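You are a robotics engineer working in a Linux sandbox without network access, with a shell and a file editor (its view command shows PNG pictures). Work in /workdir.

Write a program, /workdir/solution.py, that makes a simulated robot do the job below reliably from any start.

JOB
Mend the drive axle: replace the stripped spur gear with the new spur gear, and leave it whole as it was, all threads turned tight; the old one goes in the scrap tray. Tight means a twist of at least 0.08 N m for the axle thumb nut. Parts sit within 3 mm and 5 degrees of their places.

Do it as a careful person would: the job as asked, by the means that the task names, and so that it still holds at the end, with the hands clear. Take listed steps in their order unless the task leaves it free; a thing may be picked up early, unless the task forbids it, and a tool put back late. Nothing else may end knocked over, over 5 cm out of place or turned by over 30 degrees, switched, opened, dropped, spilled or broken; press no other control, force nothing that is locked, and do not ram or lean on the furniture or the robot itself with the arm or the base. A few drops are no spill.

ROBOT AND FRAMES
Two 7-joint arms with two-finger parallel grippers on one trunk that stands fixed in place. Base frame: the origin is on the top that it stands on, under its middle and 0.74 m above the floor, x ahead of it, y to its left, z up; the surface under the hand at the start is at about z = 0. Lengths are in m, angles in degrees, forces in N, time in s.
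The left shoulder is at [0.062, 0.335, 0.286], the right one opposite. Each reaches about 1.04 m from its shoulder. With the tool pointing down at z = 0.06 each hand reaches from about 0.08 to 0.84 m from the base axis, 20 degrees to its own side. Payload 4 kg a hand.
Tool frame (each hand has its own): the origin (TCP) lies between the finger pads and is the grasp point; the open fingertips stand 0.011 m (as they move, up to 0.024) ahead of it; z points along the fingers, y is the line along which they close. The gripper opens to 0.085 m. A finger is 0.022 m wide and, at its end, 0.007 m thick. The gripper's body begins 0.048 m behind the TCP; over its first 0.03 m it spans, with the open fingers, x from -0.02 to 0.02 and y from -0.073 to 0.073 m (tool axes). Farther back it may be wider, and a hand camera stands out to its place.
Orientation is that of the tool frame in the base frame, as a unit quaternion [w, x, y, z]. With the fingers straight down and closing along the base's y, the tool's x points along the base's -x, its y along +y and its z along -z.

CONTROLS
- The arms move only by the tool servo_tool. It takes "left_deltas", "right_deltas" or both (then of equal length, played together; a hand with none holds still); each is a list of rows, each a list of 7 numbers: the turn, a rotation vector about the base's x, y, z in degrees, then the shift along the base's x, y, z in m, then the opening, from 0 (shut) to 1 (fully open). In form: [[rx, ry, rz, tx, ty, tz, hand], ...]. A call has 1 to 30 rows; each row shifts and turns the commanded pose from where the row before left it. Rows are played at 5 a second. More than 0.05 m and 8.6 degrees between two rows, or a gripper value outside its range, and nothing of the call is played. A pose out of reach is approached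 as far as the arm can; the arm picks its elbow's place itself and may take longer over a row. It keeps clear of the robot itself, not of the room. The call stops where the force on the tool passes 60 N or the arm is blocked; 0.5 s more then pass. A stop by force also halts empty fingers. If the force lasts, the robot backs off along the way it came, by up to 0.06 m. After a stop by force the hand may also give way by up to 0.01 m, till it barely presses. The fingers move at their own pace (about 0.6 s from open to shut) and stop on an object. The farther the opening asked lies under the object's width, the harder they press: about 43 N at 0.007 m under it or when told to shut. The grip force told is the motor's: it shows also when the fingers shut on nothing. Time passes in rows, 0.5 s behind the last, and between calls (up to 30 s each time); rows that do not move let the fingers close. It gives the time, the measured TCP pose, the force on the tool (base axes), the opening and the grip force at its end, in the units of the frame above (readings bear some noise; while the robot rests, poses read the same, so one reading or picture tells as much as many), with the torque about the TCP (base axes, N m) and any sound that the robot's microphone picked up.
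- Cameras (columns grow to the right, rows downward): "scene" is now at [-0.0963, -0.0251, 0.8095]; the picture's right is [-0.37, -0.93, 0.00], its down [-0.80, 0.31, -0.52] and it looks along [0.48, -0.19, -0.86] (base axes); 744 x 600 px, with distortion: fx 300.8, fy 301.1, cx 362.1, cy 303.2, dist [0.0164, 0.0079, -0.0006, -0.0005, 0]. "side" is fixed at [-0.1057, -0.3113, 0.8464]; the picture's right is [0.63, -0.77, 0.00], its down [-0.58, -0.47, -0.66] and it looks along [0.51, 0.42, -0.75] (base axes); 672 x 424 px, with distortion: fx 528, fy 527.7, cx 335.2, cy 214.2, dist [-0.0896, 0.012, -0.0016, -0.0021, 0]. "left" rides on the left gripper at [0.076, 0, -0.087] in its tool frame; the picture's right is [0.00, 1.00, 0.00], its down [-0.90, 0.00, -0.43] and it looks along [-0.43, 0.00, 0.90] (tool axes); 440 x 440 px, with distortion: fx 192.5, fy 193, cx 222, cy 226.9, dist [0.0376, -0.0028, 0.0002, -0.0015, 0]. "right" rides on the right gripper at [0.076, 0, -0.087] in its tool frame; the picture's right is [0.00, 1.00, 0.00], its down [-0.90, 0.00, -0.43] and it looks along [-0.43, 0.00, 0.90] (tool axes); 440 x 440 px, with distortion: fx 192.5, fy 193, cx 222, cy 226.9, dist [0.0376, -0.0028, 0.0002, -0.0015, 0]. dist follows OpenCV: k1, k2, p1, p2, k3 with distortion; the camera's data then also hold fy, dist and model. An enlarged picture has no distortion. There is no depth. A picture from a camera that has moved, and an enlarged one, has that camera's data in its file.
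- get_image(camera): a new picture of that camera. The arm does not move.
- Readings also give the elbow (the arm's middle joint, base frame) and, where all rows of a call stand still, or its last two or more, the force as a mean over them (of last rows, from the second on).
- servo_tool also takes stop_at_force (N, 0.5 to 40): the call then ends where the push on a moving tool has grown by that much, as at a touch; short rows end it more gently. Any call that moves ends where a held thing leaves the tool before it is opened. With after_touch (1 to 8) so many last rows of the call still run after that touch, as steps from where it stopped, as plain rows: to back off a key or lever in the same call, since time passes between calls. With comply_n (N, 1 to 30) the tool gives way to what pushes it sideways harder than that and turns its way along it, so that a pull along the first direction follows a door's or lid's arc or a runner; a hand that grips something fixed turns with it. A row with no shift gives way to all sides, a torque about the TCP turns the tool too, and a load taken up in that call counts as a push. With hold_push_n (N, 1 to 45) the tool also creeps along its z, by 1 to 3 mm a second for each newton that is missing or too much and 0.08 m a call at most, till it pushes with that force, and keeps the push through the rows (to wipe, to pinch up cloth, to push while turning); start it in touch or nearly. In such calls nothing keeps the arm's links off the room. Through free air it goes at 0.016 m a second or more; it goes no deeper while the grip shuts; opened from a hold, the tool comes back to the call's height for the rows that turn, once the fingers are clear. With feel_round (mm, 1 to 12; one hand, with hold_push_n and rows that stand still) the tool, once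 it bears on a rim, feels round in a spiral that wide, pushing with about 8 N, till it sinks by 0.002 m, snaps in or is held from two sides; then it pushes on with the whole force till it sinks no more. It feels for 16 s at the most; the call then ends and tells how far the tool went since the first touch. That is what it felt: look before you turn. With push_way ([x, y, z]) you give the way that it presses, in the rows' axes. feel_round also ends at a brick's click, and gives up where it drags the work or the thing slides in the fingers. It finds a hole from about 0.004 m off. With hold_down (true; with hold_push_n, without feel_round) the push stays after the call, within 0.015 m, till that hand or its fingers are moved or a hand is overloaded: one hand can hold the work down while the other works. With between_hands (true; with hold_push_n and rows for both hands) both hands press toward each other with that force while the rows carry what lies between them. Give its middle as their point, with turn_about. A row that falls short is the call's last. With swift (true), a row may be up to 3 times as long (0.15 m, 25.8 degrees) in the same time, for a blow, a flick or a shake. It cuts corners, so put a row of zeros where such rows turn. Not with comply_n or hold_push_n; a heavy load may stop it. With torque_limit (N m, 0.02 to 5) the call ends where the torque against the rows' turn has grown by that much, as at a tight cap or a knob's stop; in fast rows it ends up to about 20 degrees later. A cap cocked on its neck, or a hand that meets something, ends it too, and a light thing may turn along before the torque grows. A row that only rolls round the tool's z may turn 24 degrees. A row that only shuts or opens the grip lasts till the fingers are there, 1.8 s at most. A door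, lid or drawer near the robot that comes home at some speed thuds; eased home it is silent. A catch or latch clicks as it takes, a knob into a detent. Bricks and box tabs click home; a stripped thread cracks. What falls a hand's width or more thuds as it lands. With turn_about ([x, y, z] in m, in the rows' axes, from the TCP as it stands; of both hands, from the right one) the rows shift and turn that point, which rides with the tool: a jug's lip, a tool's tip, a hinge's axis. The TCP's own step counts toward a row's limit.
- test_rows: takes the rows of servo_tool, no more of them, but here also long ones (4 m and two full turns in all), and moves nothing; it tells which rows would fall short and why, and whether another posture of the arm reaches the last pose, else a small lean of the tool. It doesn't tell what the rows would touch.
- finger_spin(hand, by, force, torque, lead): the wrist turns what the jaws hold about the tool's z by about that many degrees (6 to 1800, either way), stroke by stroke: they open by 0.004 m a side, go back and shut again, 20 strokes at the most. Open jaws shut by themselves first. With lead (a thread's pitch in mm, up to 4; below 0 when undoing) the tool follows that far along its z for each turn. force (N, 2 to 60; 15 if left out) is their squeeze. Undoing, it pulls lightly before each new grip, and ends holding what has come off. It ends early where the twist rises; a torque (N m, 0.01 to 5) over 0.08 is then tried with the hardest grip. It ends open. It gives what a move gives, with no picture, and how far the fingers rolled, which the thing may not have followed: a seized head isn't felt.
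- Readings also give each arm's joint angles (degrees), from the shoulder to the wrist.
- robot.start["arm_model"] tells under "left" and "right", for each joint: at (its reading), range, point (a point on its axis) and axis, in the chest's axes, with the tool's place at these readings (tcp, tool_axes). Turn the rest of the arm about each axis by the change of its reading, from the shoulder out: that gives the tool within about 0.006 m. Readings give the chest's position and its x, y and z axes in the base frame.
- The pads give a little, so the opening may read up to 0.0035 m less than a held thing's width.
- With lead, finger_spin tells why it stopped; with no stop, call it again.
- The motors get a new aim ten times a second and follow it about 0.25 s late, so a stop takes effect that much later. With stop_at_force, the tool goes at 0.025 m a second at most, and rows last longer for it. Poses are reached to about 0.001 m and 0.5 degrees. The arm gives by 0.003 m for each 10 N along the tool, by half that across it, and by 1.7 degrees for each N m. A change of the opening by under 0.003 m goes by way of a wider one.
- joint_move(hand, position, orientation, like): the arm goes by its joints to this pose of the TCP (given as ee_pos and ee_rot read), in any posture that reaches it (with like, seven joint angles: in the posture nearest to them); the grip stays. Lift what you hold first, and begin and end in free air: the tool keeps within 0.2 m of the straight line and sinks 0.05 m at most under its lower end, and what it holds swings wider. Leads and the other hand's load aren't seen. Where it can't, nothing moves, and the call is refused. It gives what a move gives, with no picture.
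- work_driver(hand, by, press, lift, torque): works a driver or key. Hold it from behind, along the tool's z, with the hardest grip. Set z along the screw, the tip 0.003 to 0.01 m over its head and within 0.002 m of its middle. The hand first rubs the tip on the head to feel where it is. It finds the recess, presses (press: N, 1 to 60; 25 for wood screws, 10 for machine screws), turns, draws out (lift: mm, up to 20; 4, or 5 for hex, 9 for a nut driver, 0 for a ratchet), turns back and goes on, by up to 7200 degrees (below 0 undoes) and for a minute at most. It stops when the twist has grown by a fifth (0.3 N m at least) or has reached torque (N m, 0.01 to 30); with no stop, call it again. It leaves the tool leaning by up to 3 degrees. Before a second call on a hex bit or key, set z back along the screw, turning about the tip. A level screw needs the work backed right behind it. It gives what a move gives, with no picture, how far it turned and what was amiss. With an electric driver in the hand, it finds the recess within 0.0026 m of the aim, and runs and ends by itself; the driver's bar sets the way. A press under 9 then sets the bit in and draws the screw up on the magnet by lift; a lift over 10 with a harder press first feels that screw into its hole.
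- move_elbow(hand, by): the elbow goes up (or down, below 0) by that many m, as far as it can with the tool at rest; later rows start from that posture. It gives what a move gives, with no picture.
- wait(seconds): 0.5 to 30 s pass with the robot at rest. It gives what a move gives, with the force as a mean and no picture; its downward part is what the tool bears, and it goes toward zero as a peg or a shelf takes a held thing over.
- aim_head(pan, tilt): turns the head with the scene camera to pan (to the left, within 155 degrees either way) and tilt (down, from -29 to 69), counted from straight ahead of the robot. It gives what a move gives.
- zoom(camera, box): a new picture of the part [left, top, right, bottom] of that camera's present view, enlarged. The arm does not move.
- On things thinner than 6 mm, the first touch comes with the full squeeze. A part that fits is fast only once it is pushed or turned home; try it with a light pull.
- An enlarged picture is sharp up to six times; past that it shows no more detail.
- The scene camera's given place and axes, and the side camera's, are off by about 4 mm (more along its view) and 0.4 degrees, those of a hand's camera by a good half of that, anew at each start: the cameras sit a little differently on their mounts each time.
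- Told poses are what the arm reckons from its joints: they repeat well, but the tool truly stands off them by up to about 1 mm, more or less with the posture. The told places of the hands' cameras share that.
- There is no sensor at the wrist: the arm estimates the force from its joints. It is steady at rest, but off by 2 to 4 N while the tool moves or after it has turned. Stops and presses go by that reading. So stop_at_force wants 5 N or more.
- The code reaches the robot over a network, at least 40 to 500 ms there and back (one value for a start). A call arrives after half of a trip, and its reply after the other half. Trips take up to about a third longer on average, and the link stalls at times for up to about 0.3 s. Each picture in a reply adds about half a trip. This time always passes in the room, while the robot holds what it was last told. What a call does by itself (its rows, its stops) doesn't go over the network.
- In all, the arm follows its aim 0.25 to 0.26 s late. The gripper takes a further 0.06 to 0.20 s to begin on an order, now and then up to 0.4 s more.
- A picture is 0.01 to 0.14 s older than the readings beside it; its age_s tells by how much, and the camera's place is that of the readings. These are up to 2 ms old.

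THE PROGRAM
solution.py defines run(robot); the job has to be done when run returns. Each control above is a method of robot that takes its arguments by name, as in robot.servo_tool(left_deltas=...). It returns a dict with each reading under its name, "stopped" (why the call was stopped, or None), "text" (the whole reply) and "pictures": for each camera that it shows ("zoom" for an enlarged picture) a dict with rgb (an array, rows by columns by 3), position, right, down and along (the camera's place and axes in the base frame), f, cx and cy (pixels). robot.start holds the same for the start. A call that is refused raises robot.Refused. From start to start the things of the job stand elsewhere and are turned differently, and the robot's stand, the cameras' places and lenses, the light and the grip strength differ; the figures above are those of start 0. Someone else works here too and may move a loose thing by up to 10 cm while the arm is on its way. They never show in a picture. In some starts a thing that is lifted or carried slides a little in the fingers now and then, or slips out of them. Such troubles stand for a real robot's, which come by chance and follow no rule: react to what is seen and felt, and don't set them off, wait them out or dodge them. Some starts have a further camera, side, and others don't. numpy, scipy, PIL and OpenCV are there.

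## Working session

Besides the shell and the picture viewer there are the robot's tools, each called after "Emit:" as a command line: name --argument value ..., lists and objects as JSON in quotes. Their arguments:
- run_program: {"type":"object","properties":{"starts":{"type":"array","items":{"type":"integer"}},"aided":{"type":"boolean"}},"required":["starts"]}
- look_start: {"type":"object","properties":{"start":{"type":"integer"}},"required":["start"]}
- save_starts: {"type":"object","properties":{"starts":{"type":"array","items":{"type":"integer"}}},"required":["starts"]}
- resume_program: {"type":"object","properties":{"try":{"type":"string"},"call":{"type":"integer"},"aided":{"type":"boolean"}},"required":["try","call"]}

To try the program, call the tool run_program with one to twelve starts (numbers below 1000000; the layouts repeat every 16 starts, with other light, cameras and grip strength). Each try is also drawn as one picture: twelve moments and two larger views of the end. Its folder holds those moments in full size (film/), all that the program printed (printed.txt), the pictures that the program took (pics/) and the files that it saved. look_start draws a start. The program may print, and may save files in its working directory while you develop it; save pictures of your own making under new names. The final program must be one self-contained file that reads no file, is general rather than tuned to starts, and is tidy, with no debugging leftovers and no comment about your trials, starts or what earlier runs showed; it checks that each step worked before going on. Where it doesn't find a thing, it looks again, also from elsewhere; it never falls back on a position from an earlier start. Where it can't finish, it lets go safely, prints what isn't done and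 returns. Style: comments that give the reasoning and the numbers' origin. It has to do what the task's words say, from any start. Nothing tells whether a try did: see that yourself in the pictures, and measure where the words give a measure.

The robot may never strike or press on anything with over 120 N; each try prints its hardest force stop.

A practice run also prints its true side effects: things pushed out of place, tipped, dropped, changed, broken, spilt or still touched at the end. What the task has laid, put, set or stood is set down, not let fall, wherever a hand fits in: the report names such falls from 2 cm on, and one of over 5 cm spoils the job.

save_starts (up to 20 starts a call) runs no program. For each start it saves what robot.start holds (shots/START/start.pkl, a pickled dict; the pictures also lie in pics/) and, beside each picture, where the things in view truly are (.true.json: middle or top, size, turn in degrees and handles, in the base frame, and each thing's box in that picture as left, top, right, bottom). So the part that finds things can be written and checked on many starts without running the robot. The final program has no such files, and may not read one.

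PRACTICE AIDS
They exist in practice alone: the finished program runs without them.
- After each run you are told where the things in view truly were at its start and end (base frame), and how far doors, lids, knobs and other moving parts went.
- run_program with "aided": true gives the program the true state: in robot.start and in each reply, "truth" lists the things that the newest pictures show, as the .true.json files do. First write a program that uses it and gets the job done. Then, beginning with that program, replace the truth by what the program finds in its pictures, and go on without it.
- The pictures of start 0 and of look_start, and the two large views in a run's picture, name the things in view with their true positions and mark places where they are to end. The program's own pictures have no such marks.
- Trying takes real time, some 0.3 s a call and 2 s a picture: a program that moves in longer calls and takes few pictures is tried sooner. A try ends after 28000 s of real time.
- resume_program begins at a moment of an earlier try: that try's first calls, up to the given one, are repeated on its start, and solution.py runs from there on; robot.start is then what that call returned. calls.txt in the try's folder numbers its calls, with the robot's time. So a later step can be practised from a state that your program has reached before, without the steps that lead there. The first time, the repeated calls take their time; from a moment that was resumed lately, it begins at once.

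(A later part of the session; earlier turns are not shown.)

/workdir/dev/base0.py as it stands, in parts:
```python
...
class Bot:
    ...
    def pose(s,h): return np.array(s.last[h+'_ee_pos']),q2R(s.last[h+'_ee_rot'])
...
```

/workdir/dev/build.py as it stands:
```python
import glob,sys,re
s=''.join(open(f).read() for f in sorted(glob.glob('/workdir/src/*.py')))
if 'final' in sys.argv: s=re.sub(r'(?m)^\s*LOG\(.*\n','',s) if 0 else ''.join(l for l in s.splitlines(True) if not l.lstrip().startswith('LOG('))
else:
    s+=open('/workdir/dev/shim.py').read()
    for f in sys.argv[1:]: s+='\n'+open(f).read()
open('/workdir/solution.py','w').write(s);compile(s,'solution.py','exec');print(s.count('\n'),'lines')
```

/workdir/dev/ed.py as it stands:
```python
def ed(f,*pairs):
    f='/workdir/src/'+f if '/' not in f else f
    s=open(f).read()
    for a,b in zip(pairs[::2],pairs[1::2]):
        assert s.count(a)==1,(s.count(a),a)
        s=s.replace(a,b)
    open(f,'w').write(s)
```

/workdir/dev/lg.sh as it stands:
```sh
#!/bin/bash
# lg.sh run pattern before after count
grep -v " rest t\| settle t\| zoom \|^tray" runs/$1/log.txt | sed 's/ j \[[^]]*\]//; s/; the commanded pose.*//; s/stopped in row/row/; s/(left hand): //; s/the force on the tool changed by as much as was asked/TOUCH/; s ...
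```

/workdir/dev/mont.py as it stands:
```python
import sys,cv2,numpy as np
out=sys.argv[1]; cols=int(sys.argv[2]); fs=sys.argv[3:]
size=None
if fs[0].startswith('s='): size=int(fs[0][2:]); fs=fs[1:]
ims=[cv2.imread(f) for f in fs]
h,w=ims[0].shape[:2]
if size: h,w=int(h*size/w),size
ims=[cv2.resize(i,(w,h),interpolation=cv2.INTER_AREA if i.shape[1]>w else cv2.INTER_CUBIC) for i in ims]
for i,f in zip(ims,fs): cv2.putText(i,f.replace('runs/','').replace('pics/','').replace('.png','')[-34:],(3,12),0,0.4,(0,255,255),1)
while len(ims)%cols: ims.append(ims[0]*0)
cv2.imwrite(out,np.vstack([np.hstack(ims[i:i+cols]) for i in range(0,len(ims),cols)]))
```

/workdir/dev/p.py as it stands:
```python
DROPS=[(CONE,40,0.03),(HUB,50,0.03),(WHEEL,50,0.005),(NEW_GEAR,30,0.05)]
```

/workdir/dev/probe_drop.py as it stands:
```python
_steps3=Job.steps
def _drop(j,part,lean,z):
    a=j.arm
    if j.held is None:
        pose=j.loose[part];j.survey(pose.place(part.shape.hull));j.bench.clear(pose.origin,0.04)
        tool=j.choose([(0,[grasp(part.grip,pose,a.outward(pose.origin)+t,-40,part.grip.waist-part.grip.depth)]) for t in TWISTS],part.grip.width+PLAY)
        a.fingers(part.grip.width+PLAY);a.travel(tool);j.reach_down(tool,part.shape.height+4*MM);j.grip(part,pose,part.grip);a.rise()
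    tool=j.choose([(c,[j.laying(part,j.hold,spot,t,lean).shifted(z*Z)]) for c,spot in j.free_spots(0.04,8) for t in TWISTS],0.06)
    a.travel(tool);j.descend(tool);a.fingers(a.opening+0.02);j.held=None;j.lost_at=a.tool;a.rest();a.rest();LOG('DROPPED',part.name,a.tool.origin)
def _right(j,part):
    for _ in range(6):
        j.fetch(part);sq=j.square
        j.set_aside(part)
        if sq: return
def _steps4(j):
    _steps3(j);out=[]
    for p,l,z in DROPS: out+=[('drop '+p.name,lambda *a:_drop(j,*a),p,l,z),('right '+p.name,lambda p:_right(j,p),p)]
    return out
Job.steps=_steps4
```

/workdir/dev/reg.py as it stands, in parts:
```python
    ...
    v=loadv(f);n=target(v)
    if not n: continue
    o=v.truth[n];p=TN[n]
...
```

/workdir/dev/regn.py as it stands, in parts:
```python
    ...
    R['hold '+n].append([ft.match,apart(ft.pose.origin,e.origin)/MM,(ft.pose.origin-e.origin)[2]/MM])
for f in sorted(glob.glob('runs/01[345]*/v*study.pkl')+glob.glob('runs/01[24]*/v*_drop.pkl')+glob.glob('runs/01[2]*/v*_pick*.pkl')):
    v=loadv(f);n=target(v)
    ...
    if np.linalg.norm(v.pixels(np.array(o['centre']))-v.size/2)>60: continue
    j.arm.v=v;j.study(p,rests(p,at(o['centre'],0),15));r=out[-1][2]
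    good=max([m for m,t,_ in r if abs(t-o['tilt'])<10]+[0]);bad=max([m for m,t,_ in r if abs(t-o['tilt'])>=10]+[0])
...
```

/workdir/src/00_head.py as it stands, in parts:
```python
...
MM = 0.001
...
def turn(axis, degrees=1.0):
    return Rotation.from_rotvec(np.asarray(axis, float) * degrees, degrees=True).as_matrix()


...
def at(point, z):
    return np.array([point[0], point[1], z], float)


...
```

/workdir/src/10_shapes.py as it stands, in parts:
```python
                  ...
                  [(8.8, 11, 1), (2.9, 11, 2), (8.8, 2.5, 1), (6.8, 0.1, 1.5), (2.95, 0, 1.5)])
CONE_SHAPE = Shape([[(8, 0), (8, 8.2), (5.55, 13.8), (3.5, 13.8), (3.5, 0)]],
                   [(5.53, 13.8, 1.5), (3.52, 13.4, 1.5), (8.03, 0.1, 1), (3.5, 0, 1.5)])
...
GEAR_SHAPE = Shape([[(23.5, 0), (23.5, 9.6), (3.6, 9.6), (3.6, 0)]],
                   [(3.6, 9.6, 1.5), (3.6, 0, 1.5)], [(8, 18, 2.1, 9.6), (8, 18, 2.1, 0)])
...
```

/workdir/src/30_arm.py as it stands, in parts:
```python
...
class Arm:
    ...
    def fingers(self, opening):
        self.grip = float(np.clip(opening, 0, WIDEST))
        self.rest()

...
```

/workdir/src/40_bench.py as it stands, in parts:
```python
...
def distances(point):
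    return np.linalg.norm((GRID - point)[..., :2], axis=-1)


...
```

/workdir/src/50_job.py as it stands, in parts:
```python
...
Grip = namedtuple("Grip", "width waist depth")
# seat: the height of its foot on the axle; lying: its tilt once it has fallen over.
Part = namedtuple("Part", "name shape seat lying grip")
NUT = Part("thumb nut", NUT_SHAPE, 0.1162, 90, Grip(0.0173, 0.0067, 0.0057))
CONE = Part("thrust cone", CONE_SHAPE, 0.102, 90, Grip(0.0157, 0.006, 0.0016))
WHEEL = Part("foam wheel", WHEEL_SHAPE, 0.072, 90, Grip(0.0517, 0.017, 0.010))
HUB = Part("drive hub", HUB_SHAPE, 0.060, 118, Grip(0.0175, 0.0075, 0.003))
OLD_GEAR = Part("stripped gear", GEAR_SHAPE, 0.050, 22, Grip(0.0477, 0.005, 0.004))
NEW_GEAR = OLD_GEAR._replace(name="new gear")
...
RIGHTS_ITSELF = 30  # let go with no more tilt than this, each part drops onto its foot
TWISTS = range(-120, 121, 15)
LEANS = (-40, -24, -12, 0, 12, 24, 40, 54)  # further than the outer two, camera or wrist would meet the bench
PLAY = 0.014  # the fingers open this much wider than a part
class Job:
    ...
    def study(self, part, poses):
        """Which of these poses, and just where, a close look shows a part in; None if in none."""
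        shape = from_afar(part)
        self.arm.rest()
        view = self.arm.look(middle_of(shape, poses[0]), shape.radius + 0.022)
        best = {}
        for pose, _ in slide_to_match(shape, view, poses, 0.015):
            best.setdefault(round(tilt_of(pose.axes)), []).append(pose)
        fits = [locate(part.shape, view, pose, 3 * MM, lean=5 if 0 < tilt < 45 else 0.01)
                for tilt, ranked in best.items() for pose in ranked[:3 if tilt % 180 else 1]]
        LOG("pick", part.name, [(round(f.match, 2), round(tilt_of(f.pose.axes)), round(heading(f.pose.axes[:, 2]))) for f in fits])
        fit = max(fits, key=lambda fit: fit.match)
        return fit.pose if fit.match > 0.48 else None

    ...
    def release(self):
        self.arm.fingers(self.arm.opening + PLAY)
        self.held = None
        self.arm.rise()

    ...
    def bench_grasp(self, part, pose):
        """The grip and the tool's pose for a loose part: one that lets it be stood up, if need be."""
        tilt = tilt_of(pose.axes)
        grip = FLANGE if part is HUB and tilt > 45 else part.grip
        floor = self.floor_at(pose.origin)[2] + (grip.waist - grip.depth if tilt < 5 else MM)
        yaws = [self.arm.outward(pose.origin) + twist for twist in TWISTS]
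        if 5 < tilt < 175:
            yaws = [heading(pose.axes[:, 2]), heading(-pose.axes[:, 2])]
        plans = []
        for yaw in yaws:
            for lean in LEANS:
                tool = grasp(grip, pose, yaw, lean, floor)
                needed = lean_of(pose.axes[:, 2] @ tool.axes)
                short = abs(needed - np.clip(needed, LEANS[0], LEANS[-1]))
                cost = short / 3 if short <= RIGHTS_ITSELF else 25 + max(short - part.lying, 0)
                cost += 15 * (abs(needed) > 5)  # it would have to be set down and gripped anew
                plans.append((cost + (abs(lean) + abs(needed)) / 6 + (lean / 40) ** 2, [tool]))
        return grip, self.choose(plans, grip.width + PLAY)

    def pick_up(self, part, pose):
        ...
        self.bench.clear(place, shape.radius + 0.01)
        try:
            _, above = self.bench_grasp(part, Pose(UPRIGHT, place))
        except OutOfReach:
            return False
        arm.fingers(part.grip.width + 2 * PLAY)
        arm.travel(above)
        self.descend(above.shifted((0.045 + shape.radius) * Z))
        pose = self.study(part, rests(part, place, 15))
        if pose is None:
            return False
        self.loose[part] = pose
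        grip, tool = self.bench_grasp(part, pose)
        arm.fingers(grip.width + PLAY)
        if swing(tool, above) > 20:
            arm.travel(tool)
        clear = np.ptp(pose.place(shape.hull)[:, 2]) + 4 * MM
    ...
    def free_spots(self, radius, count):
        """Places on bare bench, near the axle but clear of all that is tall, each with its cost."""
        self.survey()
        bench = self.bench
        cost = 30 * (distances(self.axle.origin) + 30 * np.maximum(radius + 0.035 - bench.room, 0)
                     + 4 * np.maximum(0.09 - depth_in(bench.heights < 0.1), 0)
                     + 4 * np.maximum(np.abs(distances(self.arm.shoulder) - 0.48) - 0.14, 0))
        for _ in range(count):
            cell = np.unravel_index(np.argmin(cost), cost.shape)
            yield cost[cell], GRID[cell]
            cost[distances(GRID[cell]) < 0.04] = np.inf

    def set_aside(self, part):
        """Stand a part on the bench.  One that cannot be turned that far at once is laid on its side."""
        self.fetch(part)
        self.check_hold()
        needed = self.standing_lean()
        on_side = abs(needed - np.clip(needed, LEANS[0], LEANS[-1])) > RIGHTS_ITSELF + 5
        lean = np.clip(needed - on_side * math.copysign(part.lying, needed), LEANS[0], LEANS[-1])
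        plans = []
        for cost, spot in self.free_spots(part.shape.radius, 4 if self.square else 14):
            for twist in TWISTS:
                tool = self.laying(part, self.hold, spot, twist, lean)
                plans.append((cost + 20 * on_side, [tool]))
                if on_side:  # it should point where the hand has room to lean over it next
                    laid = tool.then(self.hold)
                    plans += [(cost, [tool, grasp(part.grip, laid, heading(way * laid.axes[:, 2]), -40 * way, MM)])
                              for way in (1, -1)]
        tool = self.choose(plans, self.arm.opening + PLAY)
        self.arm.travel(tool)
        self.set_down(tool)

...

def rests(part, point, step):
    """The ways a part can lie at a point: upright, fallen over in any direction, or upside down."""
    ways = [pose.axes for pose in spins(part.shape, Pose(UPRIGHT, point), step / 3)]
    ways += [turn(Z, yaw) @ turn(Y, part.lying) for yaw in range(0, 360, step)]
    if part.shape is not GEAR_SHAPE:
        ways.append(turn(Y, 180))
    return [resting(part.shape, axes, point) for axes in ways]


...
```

```bash
cd /workdir; W=190 dev/lg.sh 016_start3 "=====" 0 900 | grep -v " test \| move t.*| *$" | head -150
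```

```text
===== drop thrust cone
choose 0 [(59, -40, 13.4)] 3
 TRUE thrust cone [0.301, -0.188, 0.154] -98.0 0
choose 6.5 [(-47, 40, 0.0)] 2
DROPPED thrust cone [ 0.13 -0.1 0.06]
===== right thrust cone
 TRUE thrust cone [0.147, -0.122, 0.008] -134.0 117
on_axle thrust cone 0.07 [-0.13 -0. 22.04] 22.16
 #218 take_posture t 507.8 [253.6 38.8 855.1] F [-1.5, 1.0, 1.0] o 0.0849 g 0.1 | 
sighted thrust cone [ 143. -121. 0.] 0
 #221 take_posture t 514.5 [327.3 -69.3 227.1] F [0.4, -0.2, 1.1] o 0.0849 g 0.1 | 
choose 0.0 [(0, 0, 0.0)] 1
pick thrust cone [(0.38, 90, -119), (0.41, 90, 60), (0.37, 90, -105), (0.31, 180, -33), (0.27, 0, 70)]
sighted thrust cone [189. 42. 0.] 0
choose 0.0 [(0, 0, 0.0)] 1
pick thrust cone [(0.12, 90, -179), (0.11, 90, 2), (0.1, 90, -15), (0.1, 0, -64), (0.08, 180, -78)]
sighted thrust cone [171. 96. 0.] 0
choose 19.1 [(0, -12, 0.0)] 18
pick thrust cone [(0.12, 90, 2), (0.12, 90, -167), (0.12, 90, 15), (0.09, 180, 137), (0.09, 0, -24)]
PRINT Trying again: the thrust cone is not to be seen.
on_axle thrust cone 0.07 [ 0.23 0.2 22.13] 22.18
 #268 take_posture t 561.9 [253.5 39.1 855.9] F [-2.3, 0.1, 0.6] o 0.0852 g 0.1 | 
sighted thrust cone [ 143. -121. 0.] 0
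 #271 take_posture t 568.5 [327.6 -69.1 227.8] F [-0.2, -1.8, 1.8] o 0.0852 g 0.1 | 
choose 0.0 [(0, 0, 0.0)] 1
pick thrust cone [(0.41, 90, 62), (0.34, 90, -104), (0.38, 90, -116), (0.3, 180, -12), (0.25, 0, 60)]
PRINT Trying again: the thrust cone is not to be seen.
on_axle thrust cone 0.08 [-0.33 -0.06 22.17] 22.4
 #302 take_posture t 601.9 [253.6 38.6 854.8] F [-2.3, 0.8, 0.5] o 0.0849 g 0.0 | 
sighted thrust cone [ 143. -121. 0.] 0
 #305 take_posture t 608.6 [327.4 -69.4 227.6] F [-1.4, -0.5, 0.8] o 0.0849 g 0.0 | 
choose 0.0 [(-30, 0, 0.0)] 1
pick thrust cone [(0.51, 180, -131), (0.27, 90, 176), (0.29, 90, 161), (0.35, 90, -117), (0.28, 0, 148)]
choose 71.0 [(-88, -40, 0.0)] 3
pick thrust cone [(0.21, 180, -131)]
sighted thrust cone [86. 59. 0.] 0
choose 23.4 [(90, -24, 5.2)] 1
pick thrust cone [(0.19, 90, 90), (0.13, 90, 103), (0.14, 90, -77), (0.12, 0, -86), (0.1, 180, 48)]
sighted thrust cone [192. 59. 0.] 0
choose 19.1 [(0, -12, 0.0)] 18
pick thrust cone [(0.08, 90, 1), (0.11, 90, -178), (0.12, 90, 13), (0.09, 180, 15), (0.07, 0, -154)]
sighted thrust cone [139. 101. 0.] 0
choose 19.1 [(0, -12, 0.0)] 15
pick thrust cone [(0.12, 90, -176), (0.11, 90, 2), (0.09, 90, -60), (0.1, 0, 176), (0.1, 180, 144)]
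PRINT Trying again: the thrust cone is not to be seen.
choose 0.0 [(-30, 0, 0.0)] 1
pick thrust cone [(0.35, 180, -144), (0.34, 90, 179), (0.3, 90, 160), (0.34, 90, -118), (0.26, 0, -143)]
 #370 take_posture t 692.7 [122.5 -14.2 856. ] F [-1.2, 0.2, -2.7] o 0.0435 g 0.1 | 
sighted thrust cone [ 143. -121. 0.] 0
 #373 take_posture t 699.7 [327.5 -69.8 227.3] F [-2.2, 0.4, -0.4] o 0.0435 g 0.0 | 
choose 0.0 [(-30, 0, 0.0)] 1
pick thrust cone [(0.46, 180, -133), (0.33, 90, 173), (0.34, 90, 163), (0.37, 90, -110), (0.3, 0, -63)]
sighted thrust cone [186. 43. 0.] 0
choose 0.0 [(0, 0, 0.0)] 1
pick thrust cone [(0.1, 90, 2), (0.11, 90, -178), (0.11, 90, -168), (0.09, 0, 93), (0.07, 180, -22)]
sighted thrust cone [135. 103. 0.] 0
choose 19.1 [(-30, -12, 0.0)] 17
pick thrust cone [(0.11, 90, 165), (0.1, 90, 178), (0.11, 90, -63), (0.11, 180, 36), (0.13, 0, -58)]
PRINT Trying again: the thrust cone is not to be seen.
choose 0.0 [(-30, 0, 0.0)] 1
pick thrust cone [(0.48, 180, 59), (0.39, 90, -116), (0.3, 90, 158), (0.38, 90, 174), (0.26, 0, 46)]
 #423 take_posture t 754.3 [122.6 -13.3 856. ] F [-1.2, 1.0, -0.8] o 0.0435 g 0.0 | 
sighted thrust cone [ 143. -121. 0.] 0
 #426 take_posture t 761.2 [327.1 -69.5 227.8] F [-0.2, 0.2, -0.1] o 0.0435 g 0.1 | 
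choose 0.0 [(-30, 0, 0.0)] 1
pick thrust cone [(0.47, 180, -126), (0.32, 90, 159), (0.3, 90, 172), (0.35, 90, -109), (0.27, 0, 161)]
PRINT Trying again: the thrust cone is not to be seen.
choose 0.0 [(30, 0, 0.0)] 1
pick thrust cone [(0.41, 90, -122), (0.47, 90, 51), (0.42, 90, -133), (0.28, 180, 151), (0.25, 0, -66)]
 #460 take_posture t 798.2 [122.2 -14. 855.1] F [-0.6, -0.7, -1.0] o 0.0435 g 0.1 | 
sighted thrust cone [ 143. -121. 0.] 0
 #463 take_posture t 805.0 [327.7 -69.2 227.2] F [0.6, -0.2, -0.5] o 0.0435 g 0.0 | 
choose 0.0 [(30, 0, 0.0)] 1
pick thrust cone [(0.45, 90, 52), (0.42, 90, 57), (0.33, 90, 2), (0.26, 180, 35), (0.23, 0, 35)]
sighted thrust cone [197. 67. 0.] 0
choose 19.1 [(0, -12, 0.0)] 18
pick thrust cone [(0.13, 90, -166), (0.11, 90, 2), (0.12, 90, 15), (0.09, 0, 128), (0.09, 180, 107)]
sighted thrust cone [171. 81. 0.] 0
choose 19.1 [(-30, -12, 0.0)] 23
pick thrust cone [(0.1, 90, -122), (0.1, 90, 135), (0.12, 90, -164), (0.11, 0, -32), (0.12, 180, -74)]
sighted thrust cone [174. 134. 0.] 0
choose 19.1 [(0, -12, 0.0)] 6
pick thrust cone [(0.14, 90, -162), (0.11, 90, 17), (0.11, 90, -179), (0.13, 0, 126), (0.15, 180, 51)]
PRINT Stopped, as the thrust cone is not to be seen. Not done: right thrust cone; drop drive hub; right drive hub; drop foam wheel; right foam wheel; drop new gear; right new gear.
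```

```bash
cd /workdir; cat > /tmp/e.py <<'E'
exec(open('dev/ed.py').read())
ed('50_job.py','lying: its tilt once it has fallen over.','tilts: how it can lie once it has fallen over.','"name shape seat lying grip"','"name shape seat tilts grip"',
'0.1162, 90,','0.1162, (90, 180),','0.102, 90,','0.102, (90, 117, 180),','0.072, 90,','0.072, (90, 180),','0.060, 118,','0.060, (117, 180),','0.050, 22,','0.050, (22, 90),',
'max(short - part.lying, 0)','max(short - 90, 0)','math.copysign(part.lying, needed)','math.copysign(ON_SIDE, needed)',
'''    ways += [turn(Z, yaw) @ turn(Y, part.lying) for yaw in range(0, 360, step)]
    if part.shape is not GEAR_SHAPE:
        ways.append(turn(Y, 180))
''','''    ways += [turn(Z, yaw) @ turn(Y, tilt) for tilt in part.tilts for yaw in range(0, 360, 15 if tilt < 180 else 360)]
''','def rests(part, point, step):','def rests(part, point):','step / 3)','5)','rests(part, place, 15)','rests(part, place)',
'lean=5 if 0 < tilt < 45 else 0.01','lean=3 if tilt % 90 else 0.01',
'TWISTS = ','ON_SIDE = 85  # the tilt at which a part is laid down between two quarter turns\nTWISTS = ')
ed('10_shapes.py','(8, 8.2)','(8, 8.8)')
E
python /tmp/e.py; sed -i 's/,0),15))/,0)))/; s/runs\/01\[345\]/runs\/01[3-9]/' dev/reg.py; sed "s/    if not n: continue/    if n!='thrust cone': continue/" dev/reg.py > dev/regn.py; python dev/regn.py;  python dev/build.py runs/015_start3/state07*.py dev/probe_drop.py dev/p.py
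```

```text
hold thrust cone               29 min [ 0.62  0.18 -1.18] mean [ 0.77  0.74 -0.09] max [0.88 1.6  2.18]
study thrust cone              14 min [0.81 0.43 0.23] mean [0.9  0.54 0.36] max [0.95 0.64 0.48]
study thrust cone fallen       12 min [0.69 0.38 0.13] mean [0.81 0.51 0.29] max [0.92 0.78 0.41]
1531 lines
```

Emit:
resume_program --try "015_start3" --call 190 --aided true

```text
start 3: the program ran to its end; ended at 996 s after 323 calls; force stops 0; side effects: none; picture: runs/017_start3/film.png
truly, at the start (base frame, m): new spur gear middle [0.35, -0.268, 0.005], turned 35.0 degrees; foam wheel middle [0.327, -0.07, 0.089], turned -90.0 degrees; thrust cone middle [0.327, -0.07, 0.109], turned -90.0 degrees; axle thumb nut middle [0.327, -0.07, 0.122], turned -90.0 degrees; stripped spur gear middle [0.327, -0.07, 0.055], turned -90.0 degrees; scrap top [0.347, 0.095, 0.004], turned -87.0 degrees; drive axle leaflet middle [0.561, 0.039, 0.133], turned -85.0 degrees; scrap tray middle [0.347, 0.095, 0.013], turned -87.0 degrees; upper wishbone middle [0.33, 0.296, 0.004], turned -94.0 degrees; cross brace middle [0.412, 0.32, 0.004], turned -85.0 degrees
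truly, at the end (base frame, m): new spur gear middle [0.074, -0.147, 0.005], turned -157.0 degrees; drive hub middle [0.242, 0.03, 0.01], turned -135.0 degrees; foam wheel middle [0.166, -0.115, 0.017], turned 165.0 degrees; thrust cone middle [0.348, -0.184, 0.007], turned -35.0 degrees; axle thumb nut middle [0.208, -0.047, 0.006], turned 51.0 degrees; stripped spur gear middle [0.346, 0.097, 0.009], turned -56.0 degrees; scrap top [0.347, 0.096, 0.004], turned -87.0 degrees
The axle is mended and the stripped gear lies in the scrap tray.
```

```bash
cd /workdir; W=170 dev/lg.sh 017_start3 "=====" 0 900 | grep -v " test \| move t.*| *$\|take_posture" | head -150
```

```text
===== drop thrust cone
choose 0 [(59, -40, 13.4)] 3
 TRUE thrust cone [0.3, -0.188, 0.155] -98.0 1
choose 6.5 [(-47, 40, 0.0)] 2
DROPPED thrust cone [ 0.13 -0.11 0.06]
===== right thrust cone
 TRUE thrust cone [0.144, -0.093, 0.008] 147.0 90
on_axle thrust cone 0.07 [ 0.22 0. 21.74] 21.54
sighted thrust cone [140. -89. 0.] 0
choose 0.0 [(0, 0, 0.0)] 1
pick thrust cone [(0.72, 90, -122), (0.41, 90, -29), (0.72, 90, -123), (0.44, 119, -131), (0.4, 112, -127), (0.37, 113, -14), (0.25, 0, -17), (0.19, 180, 94)]
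choose 34.4 [(-43, -24, 0.0)] 1
pick thrust cone [(0.54, 90, -123)]
 TRUE thrust cone [0.144, -0.093, 0.023] 147.0 90
hold thrust cone 0.69 [-5.97 -0.62 26. ] was [-5.1 -0.68 25.31] axis [52.13 0.59] False
choose 42.5 [(107, 54, 10.5)] 8
 #250 move t 560.0 [ 409.7 -104. 23.2] F [-0.7, 0.8, -0.2] o 0.0159 g 40.7 | row 22 TOUCH
 TRUE thrust cone [0.419, -0.09, 0.007] -43.0 0
choose 0.0 [(-15, 0, 0.0)] 1
pick thrust cone [(0.91, 0, -73), (0.55, 180, 122), (0.43, 90, -165), (0.39, 90, 19), (0.31, 90, -1), (0.24, 116, -93), (0.28, 117, -74), (0.38, 114, -28)]
choose 0.0 [(-15, 0, 0.0)] 1
pick thrust cone [(0.86, 0, -51)]
 TRUE thrust cone [0.42, -0.09, 0.022] -42.0 1
hold thrust cone 0.66 [-0.14 -0.41 29.09] was [ 0.06 0.65 29.1 ] axis [-0.08 1.28] False
choose 3.5 [(0, 0, 0.0)] 1
 #278 move t 596.6 [ 347.6 -184.5 29.2] F [1.2, -0.4, 2.5] o 0.0156 g 38.5 | row 21 TOUCH
===== drop drive hub
 TRUE thrust cone [0.348, -0.184, 0.007] -35.0 0
choose 0 [(-29, -40, 0.0)] 1
 TRUE drive hub [0.241, 0.017, 0.157] -86.0 1
choose 6.5 [(-62, 50, 0.0)] 3
DROPPED drive hub [ 0.13 -0.11 0.05]
===== right drive hub
 TRUE drive hub [0.169, -0.084, 0.01] -151.0 0
on_axle drive hub 0.12 [ 0.27 0.11 -0.27] -0.41
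sighted drive hub [164. -83. 0.] 0
choose 0.0 [(0, 0, 0.0)] 1
pick drive hub [(0.79, 0, -96), (0.43, 124, 104), (0.36, 124, 86), (0.36, 122, 118), (0.44, 180, -90)]
choose 0.0 [(0, 0, 0.0)] 1
pick drive hub [(0.81, 0, -124)]
 TRUE drive hub [0.171, -0.084, 0.025] -151.0 0
hold drive hub 0.6 [ 0.06 -0.51 29.02] was [ 0.45 0.01 28.9 ] axis [-0.3 0.65] False
choose 3.9 [(0, 0, 0.0)] 1
 #335 move t 688.5 [241.4 29.8 28.9] F [0.0, 0.5, 0.5] o 0.018 g 42.2 | row 21 TOUCH
===== drop foam wheel
 TRUE drive hub [0.242, 0.03, 0.01] -135.0 0
choose 0 [(74, -40, 0.0)] 5
 TRUE foam wheel [0.225, -0.155, 0.165] -105.0 0
choose 5.3 [(-61, 50, 0.0)] 7
DROPPED foam wheel [ 0.17 -0.12 0.04]
===== right foam wheel
 TRUE foam wheel [0.165, -0.134, 0.026] 133.0 90
on_axle foam wheel 0.08 [ 0.12 -0.23 48.62] 48.25
sighted foam wheel [ 163. -128. 0.] 0
choose 0.0 [(0, 0, 0.0)] 1
pick foam wheel [(0.85, 90, -137), (0.87, 90, 43), (0.33, 90, 33), (0.24, 180, -21), (0.22, 0, 162)]
choose 31.8 [(-61, 54, 1.7)] 1
pick foam wheel [(0.89, 90, 43)]
 TRUE foam wheel [0.164, -0.134, 0.042] 134.0 90
hold foam wheel 0.69 [11.88 -0.52 24.27] was [11.05 0.41 24.51] axis [-33.41 0.6 ] False
choose 12.6 [(-15, -36, 0.0)] 3
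 #396 move t 814.1 [162.9 55.5 27. ] F [0.2, -0.7, 0.2] o 0.0516 g 35.6 | row 21 TOUCH
 TRUE foam wheel [0.162, 0.061, 0.017] 173.0 0
choose 19.1 [(0, -12, 0.0)] 15
pick foam wheel [(0.95, 0, -52), (0.72, 180, 125), (0.29, 90, -151), (0.27, 90, 32), (0.25, 90, 15)]
choose 19.1 [(0, -12, 0.0)] 15
pick foam wheel [(0.93, 0, -57)]
 TRUE foam wheel [0.163, 0.061, 0.032] 173.0 0
hold foam wheel 0.88 [ 4.17 -0.51 29.19] was [ 3.91 0.69 29.74] axis [-11.52 -0.45] False
choose 4.5 [(0, -12, 0.0)] 1
 #427 move t 859.0 [ 265.5 -209.6 29.8] F [-0.5, 1.6, 1.7] o 0.0516 g 37.4 | row 21 TOUCH
 TRUE foam wheel [0.265, -0.207, 0.017] 173.0 0
choose 0.0 [(0, 0, 0.0)] 1
pick foam wheel [(0.98, 0, -71), (0.72, 180, 106), (0.34, 90, -178), (0.3, 90, -31), (0.27, 90, -137)]
choose 0.0 [(0, 0, 0.0)] 1
pick foam wheel [(0.96, 0, -71)]
 TRUE foam wheel [0.265, -0.207, 0.032] 173.0 0
hold foam wheel 0.86 [-0.04 -0.61 27.8 ] was [-0.25 -0.62 28.3 ] axis [0.65 0.23] False
choose 5.0 [(0, 0, 0.0)] 1
 #453 move t 894.7 [ 165.7 -115.7 28.3] F [0.0, 1.0, 0.7] o 0.0516 g 36.7 | row 21 TOUCH
===== drop new gear
 TRUE foam wheel [0.166, -0.115, 0.017] 165.0 0
choose 0 [(120, -40, 28.2)] 5
 TRUE new spur gear [0.349, -0.268, 0.159] 35.0 0
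choose 4.5 [(-31, 30, 0.0)] 4
DROPPED new gear [ 0.26 -0.19 0.09]
===== right new gear
 TRUE new spur gear [0.234, -0.228, 0.005] -97.0 0
on_axle new gear 0.16 [ 0.21 0.27 39.86] 40.08
sighted new gear [ 232. -227. 0.] 1
choose 0.0 [(0, 0, 0.0)] 1
pick new gear [(0.85, 0, 105), (0.39, 19, 158), (0.4, 19, 158), (0.32, 17, -75), (0.21, 90, 105), (0.18, 90, -90), (0.19, 90, -75)]
choose 0.0 [(0, 0, 0.0)] 1
pick new gear [(0.87, 0, 84)]
 TRUE new spur gear [0.235, -0.228, 0.02] -97.0 2
hold new gear 0.83 [ 1.2 -0.46 22.33] was [-0.17 0.33 22.7 ] axis [0.33 1.47] False
choose 8.5 [(-45, 0, 0.0)] 1
 #508 move t 989.3 [ 73.9 -146.7 22.9] F [1.2, -0.4, 0.3] o 0.048 g 35.5 | row 21 TOUCH
PRINT The axle is mended and the stripped gear lies in the scrap tray.
```

```bash
cd /workdir; python dev/mont.py pics/a.png 4 s=400 $(ls runs/017_start3/v3[6-9]*{study,hold}.png | sort)
```

```text
(no output)
```

View /workdir/pics/a.png

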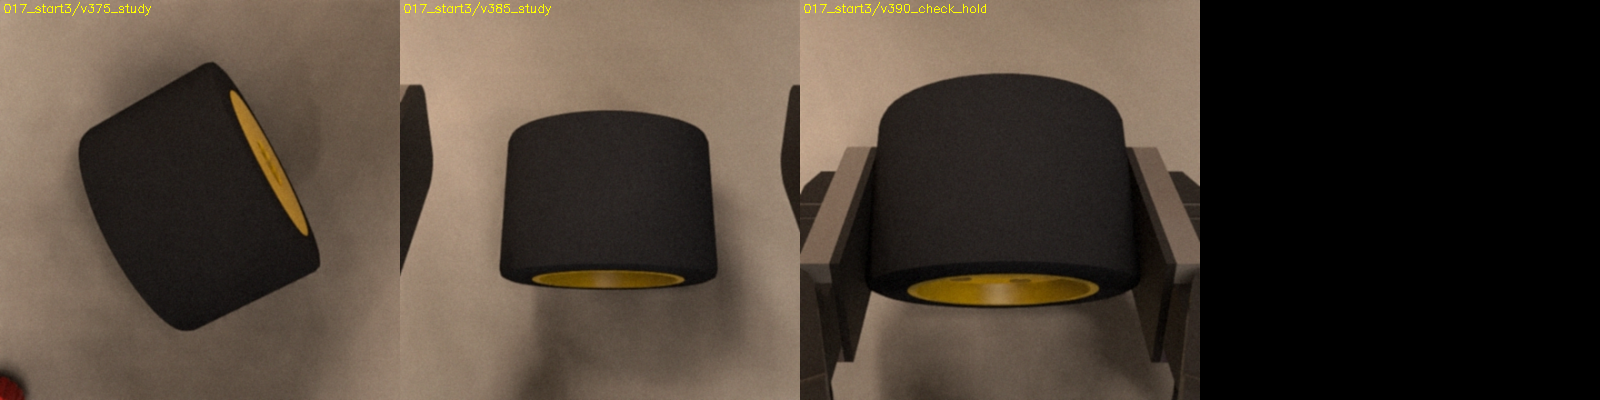

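```bash
cd /workdir; cat > /tmp/e.py <<'E'
exec(open('dev/ed.py').read())
ed('50_job.py','''        fit = max(fits, key=lambda fit: fit.match)
        return fit.pose if''','''        # The ends of a part on its side look much alike; if it was laid so, that settles a close decision.
        laid = at(self.loose[part].axes[:, 2], 0) if part in self.loose else 0 * X
        fit = max(fits, key=lambda fit: fit.match + 0.04 * laid @ fit.pose.axes[:, 2])
        return fit.pose if''',
'''        self.arm.fingers(self.arm.opening + PLAY)
        self.held = None
''','''        """The fingers open a little first: a part that has yet to settle is guided between them."""
        width = self.arm.opening
        for play in (4 * MM, PLAY):
            self.arm.fingers(width + play)
        self.held = None
''','+ 4 * np.maximum(np.abs(distances(self.arm.shoulder)','+ 15 * np.maximum(np.abs(distances(self.arm.shoulder)')
E
python /tmp/e.py; python dev/build.py
```

```text
1511 lines
```

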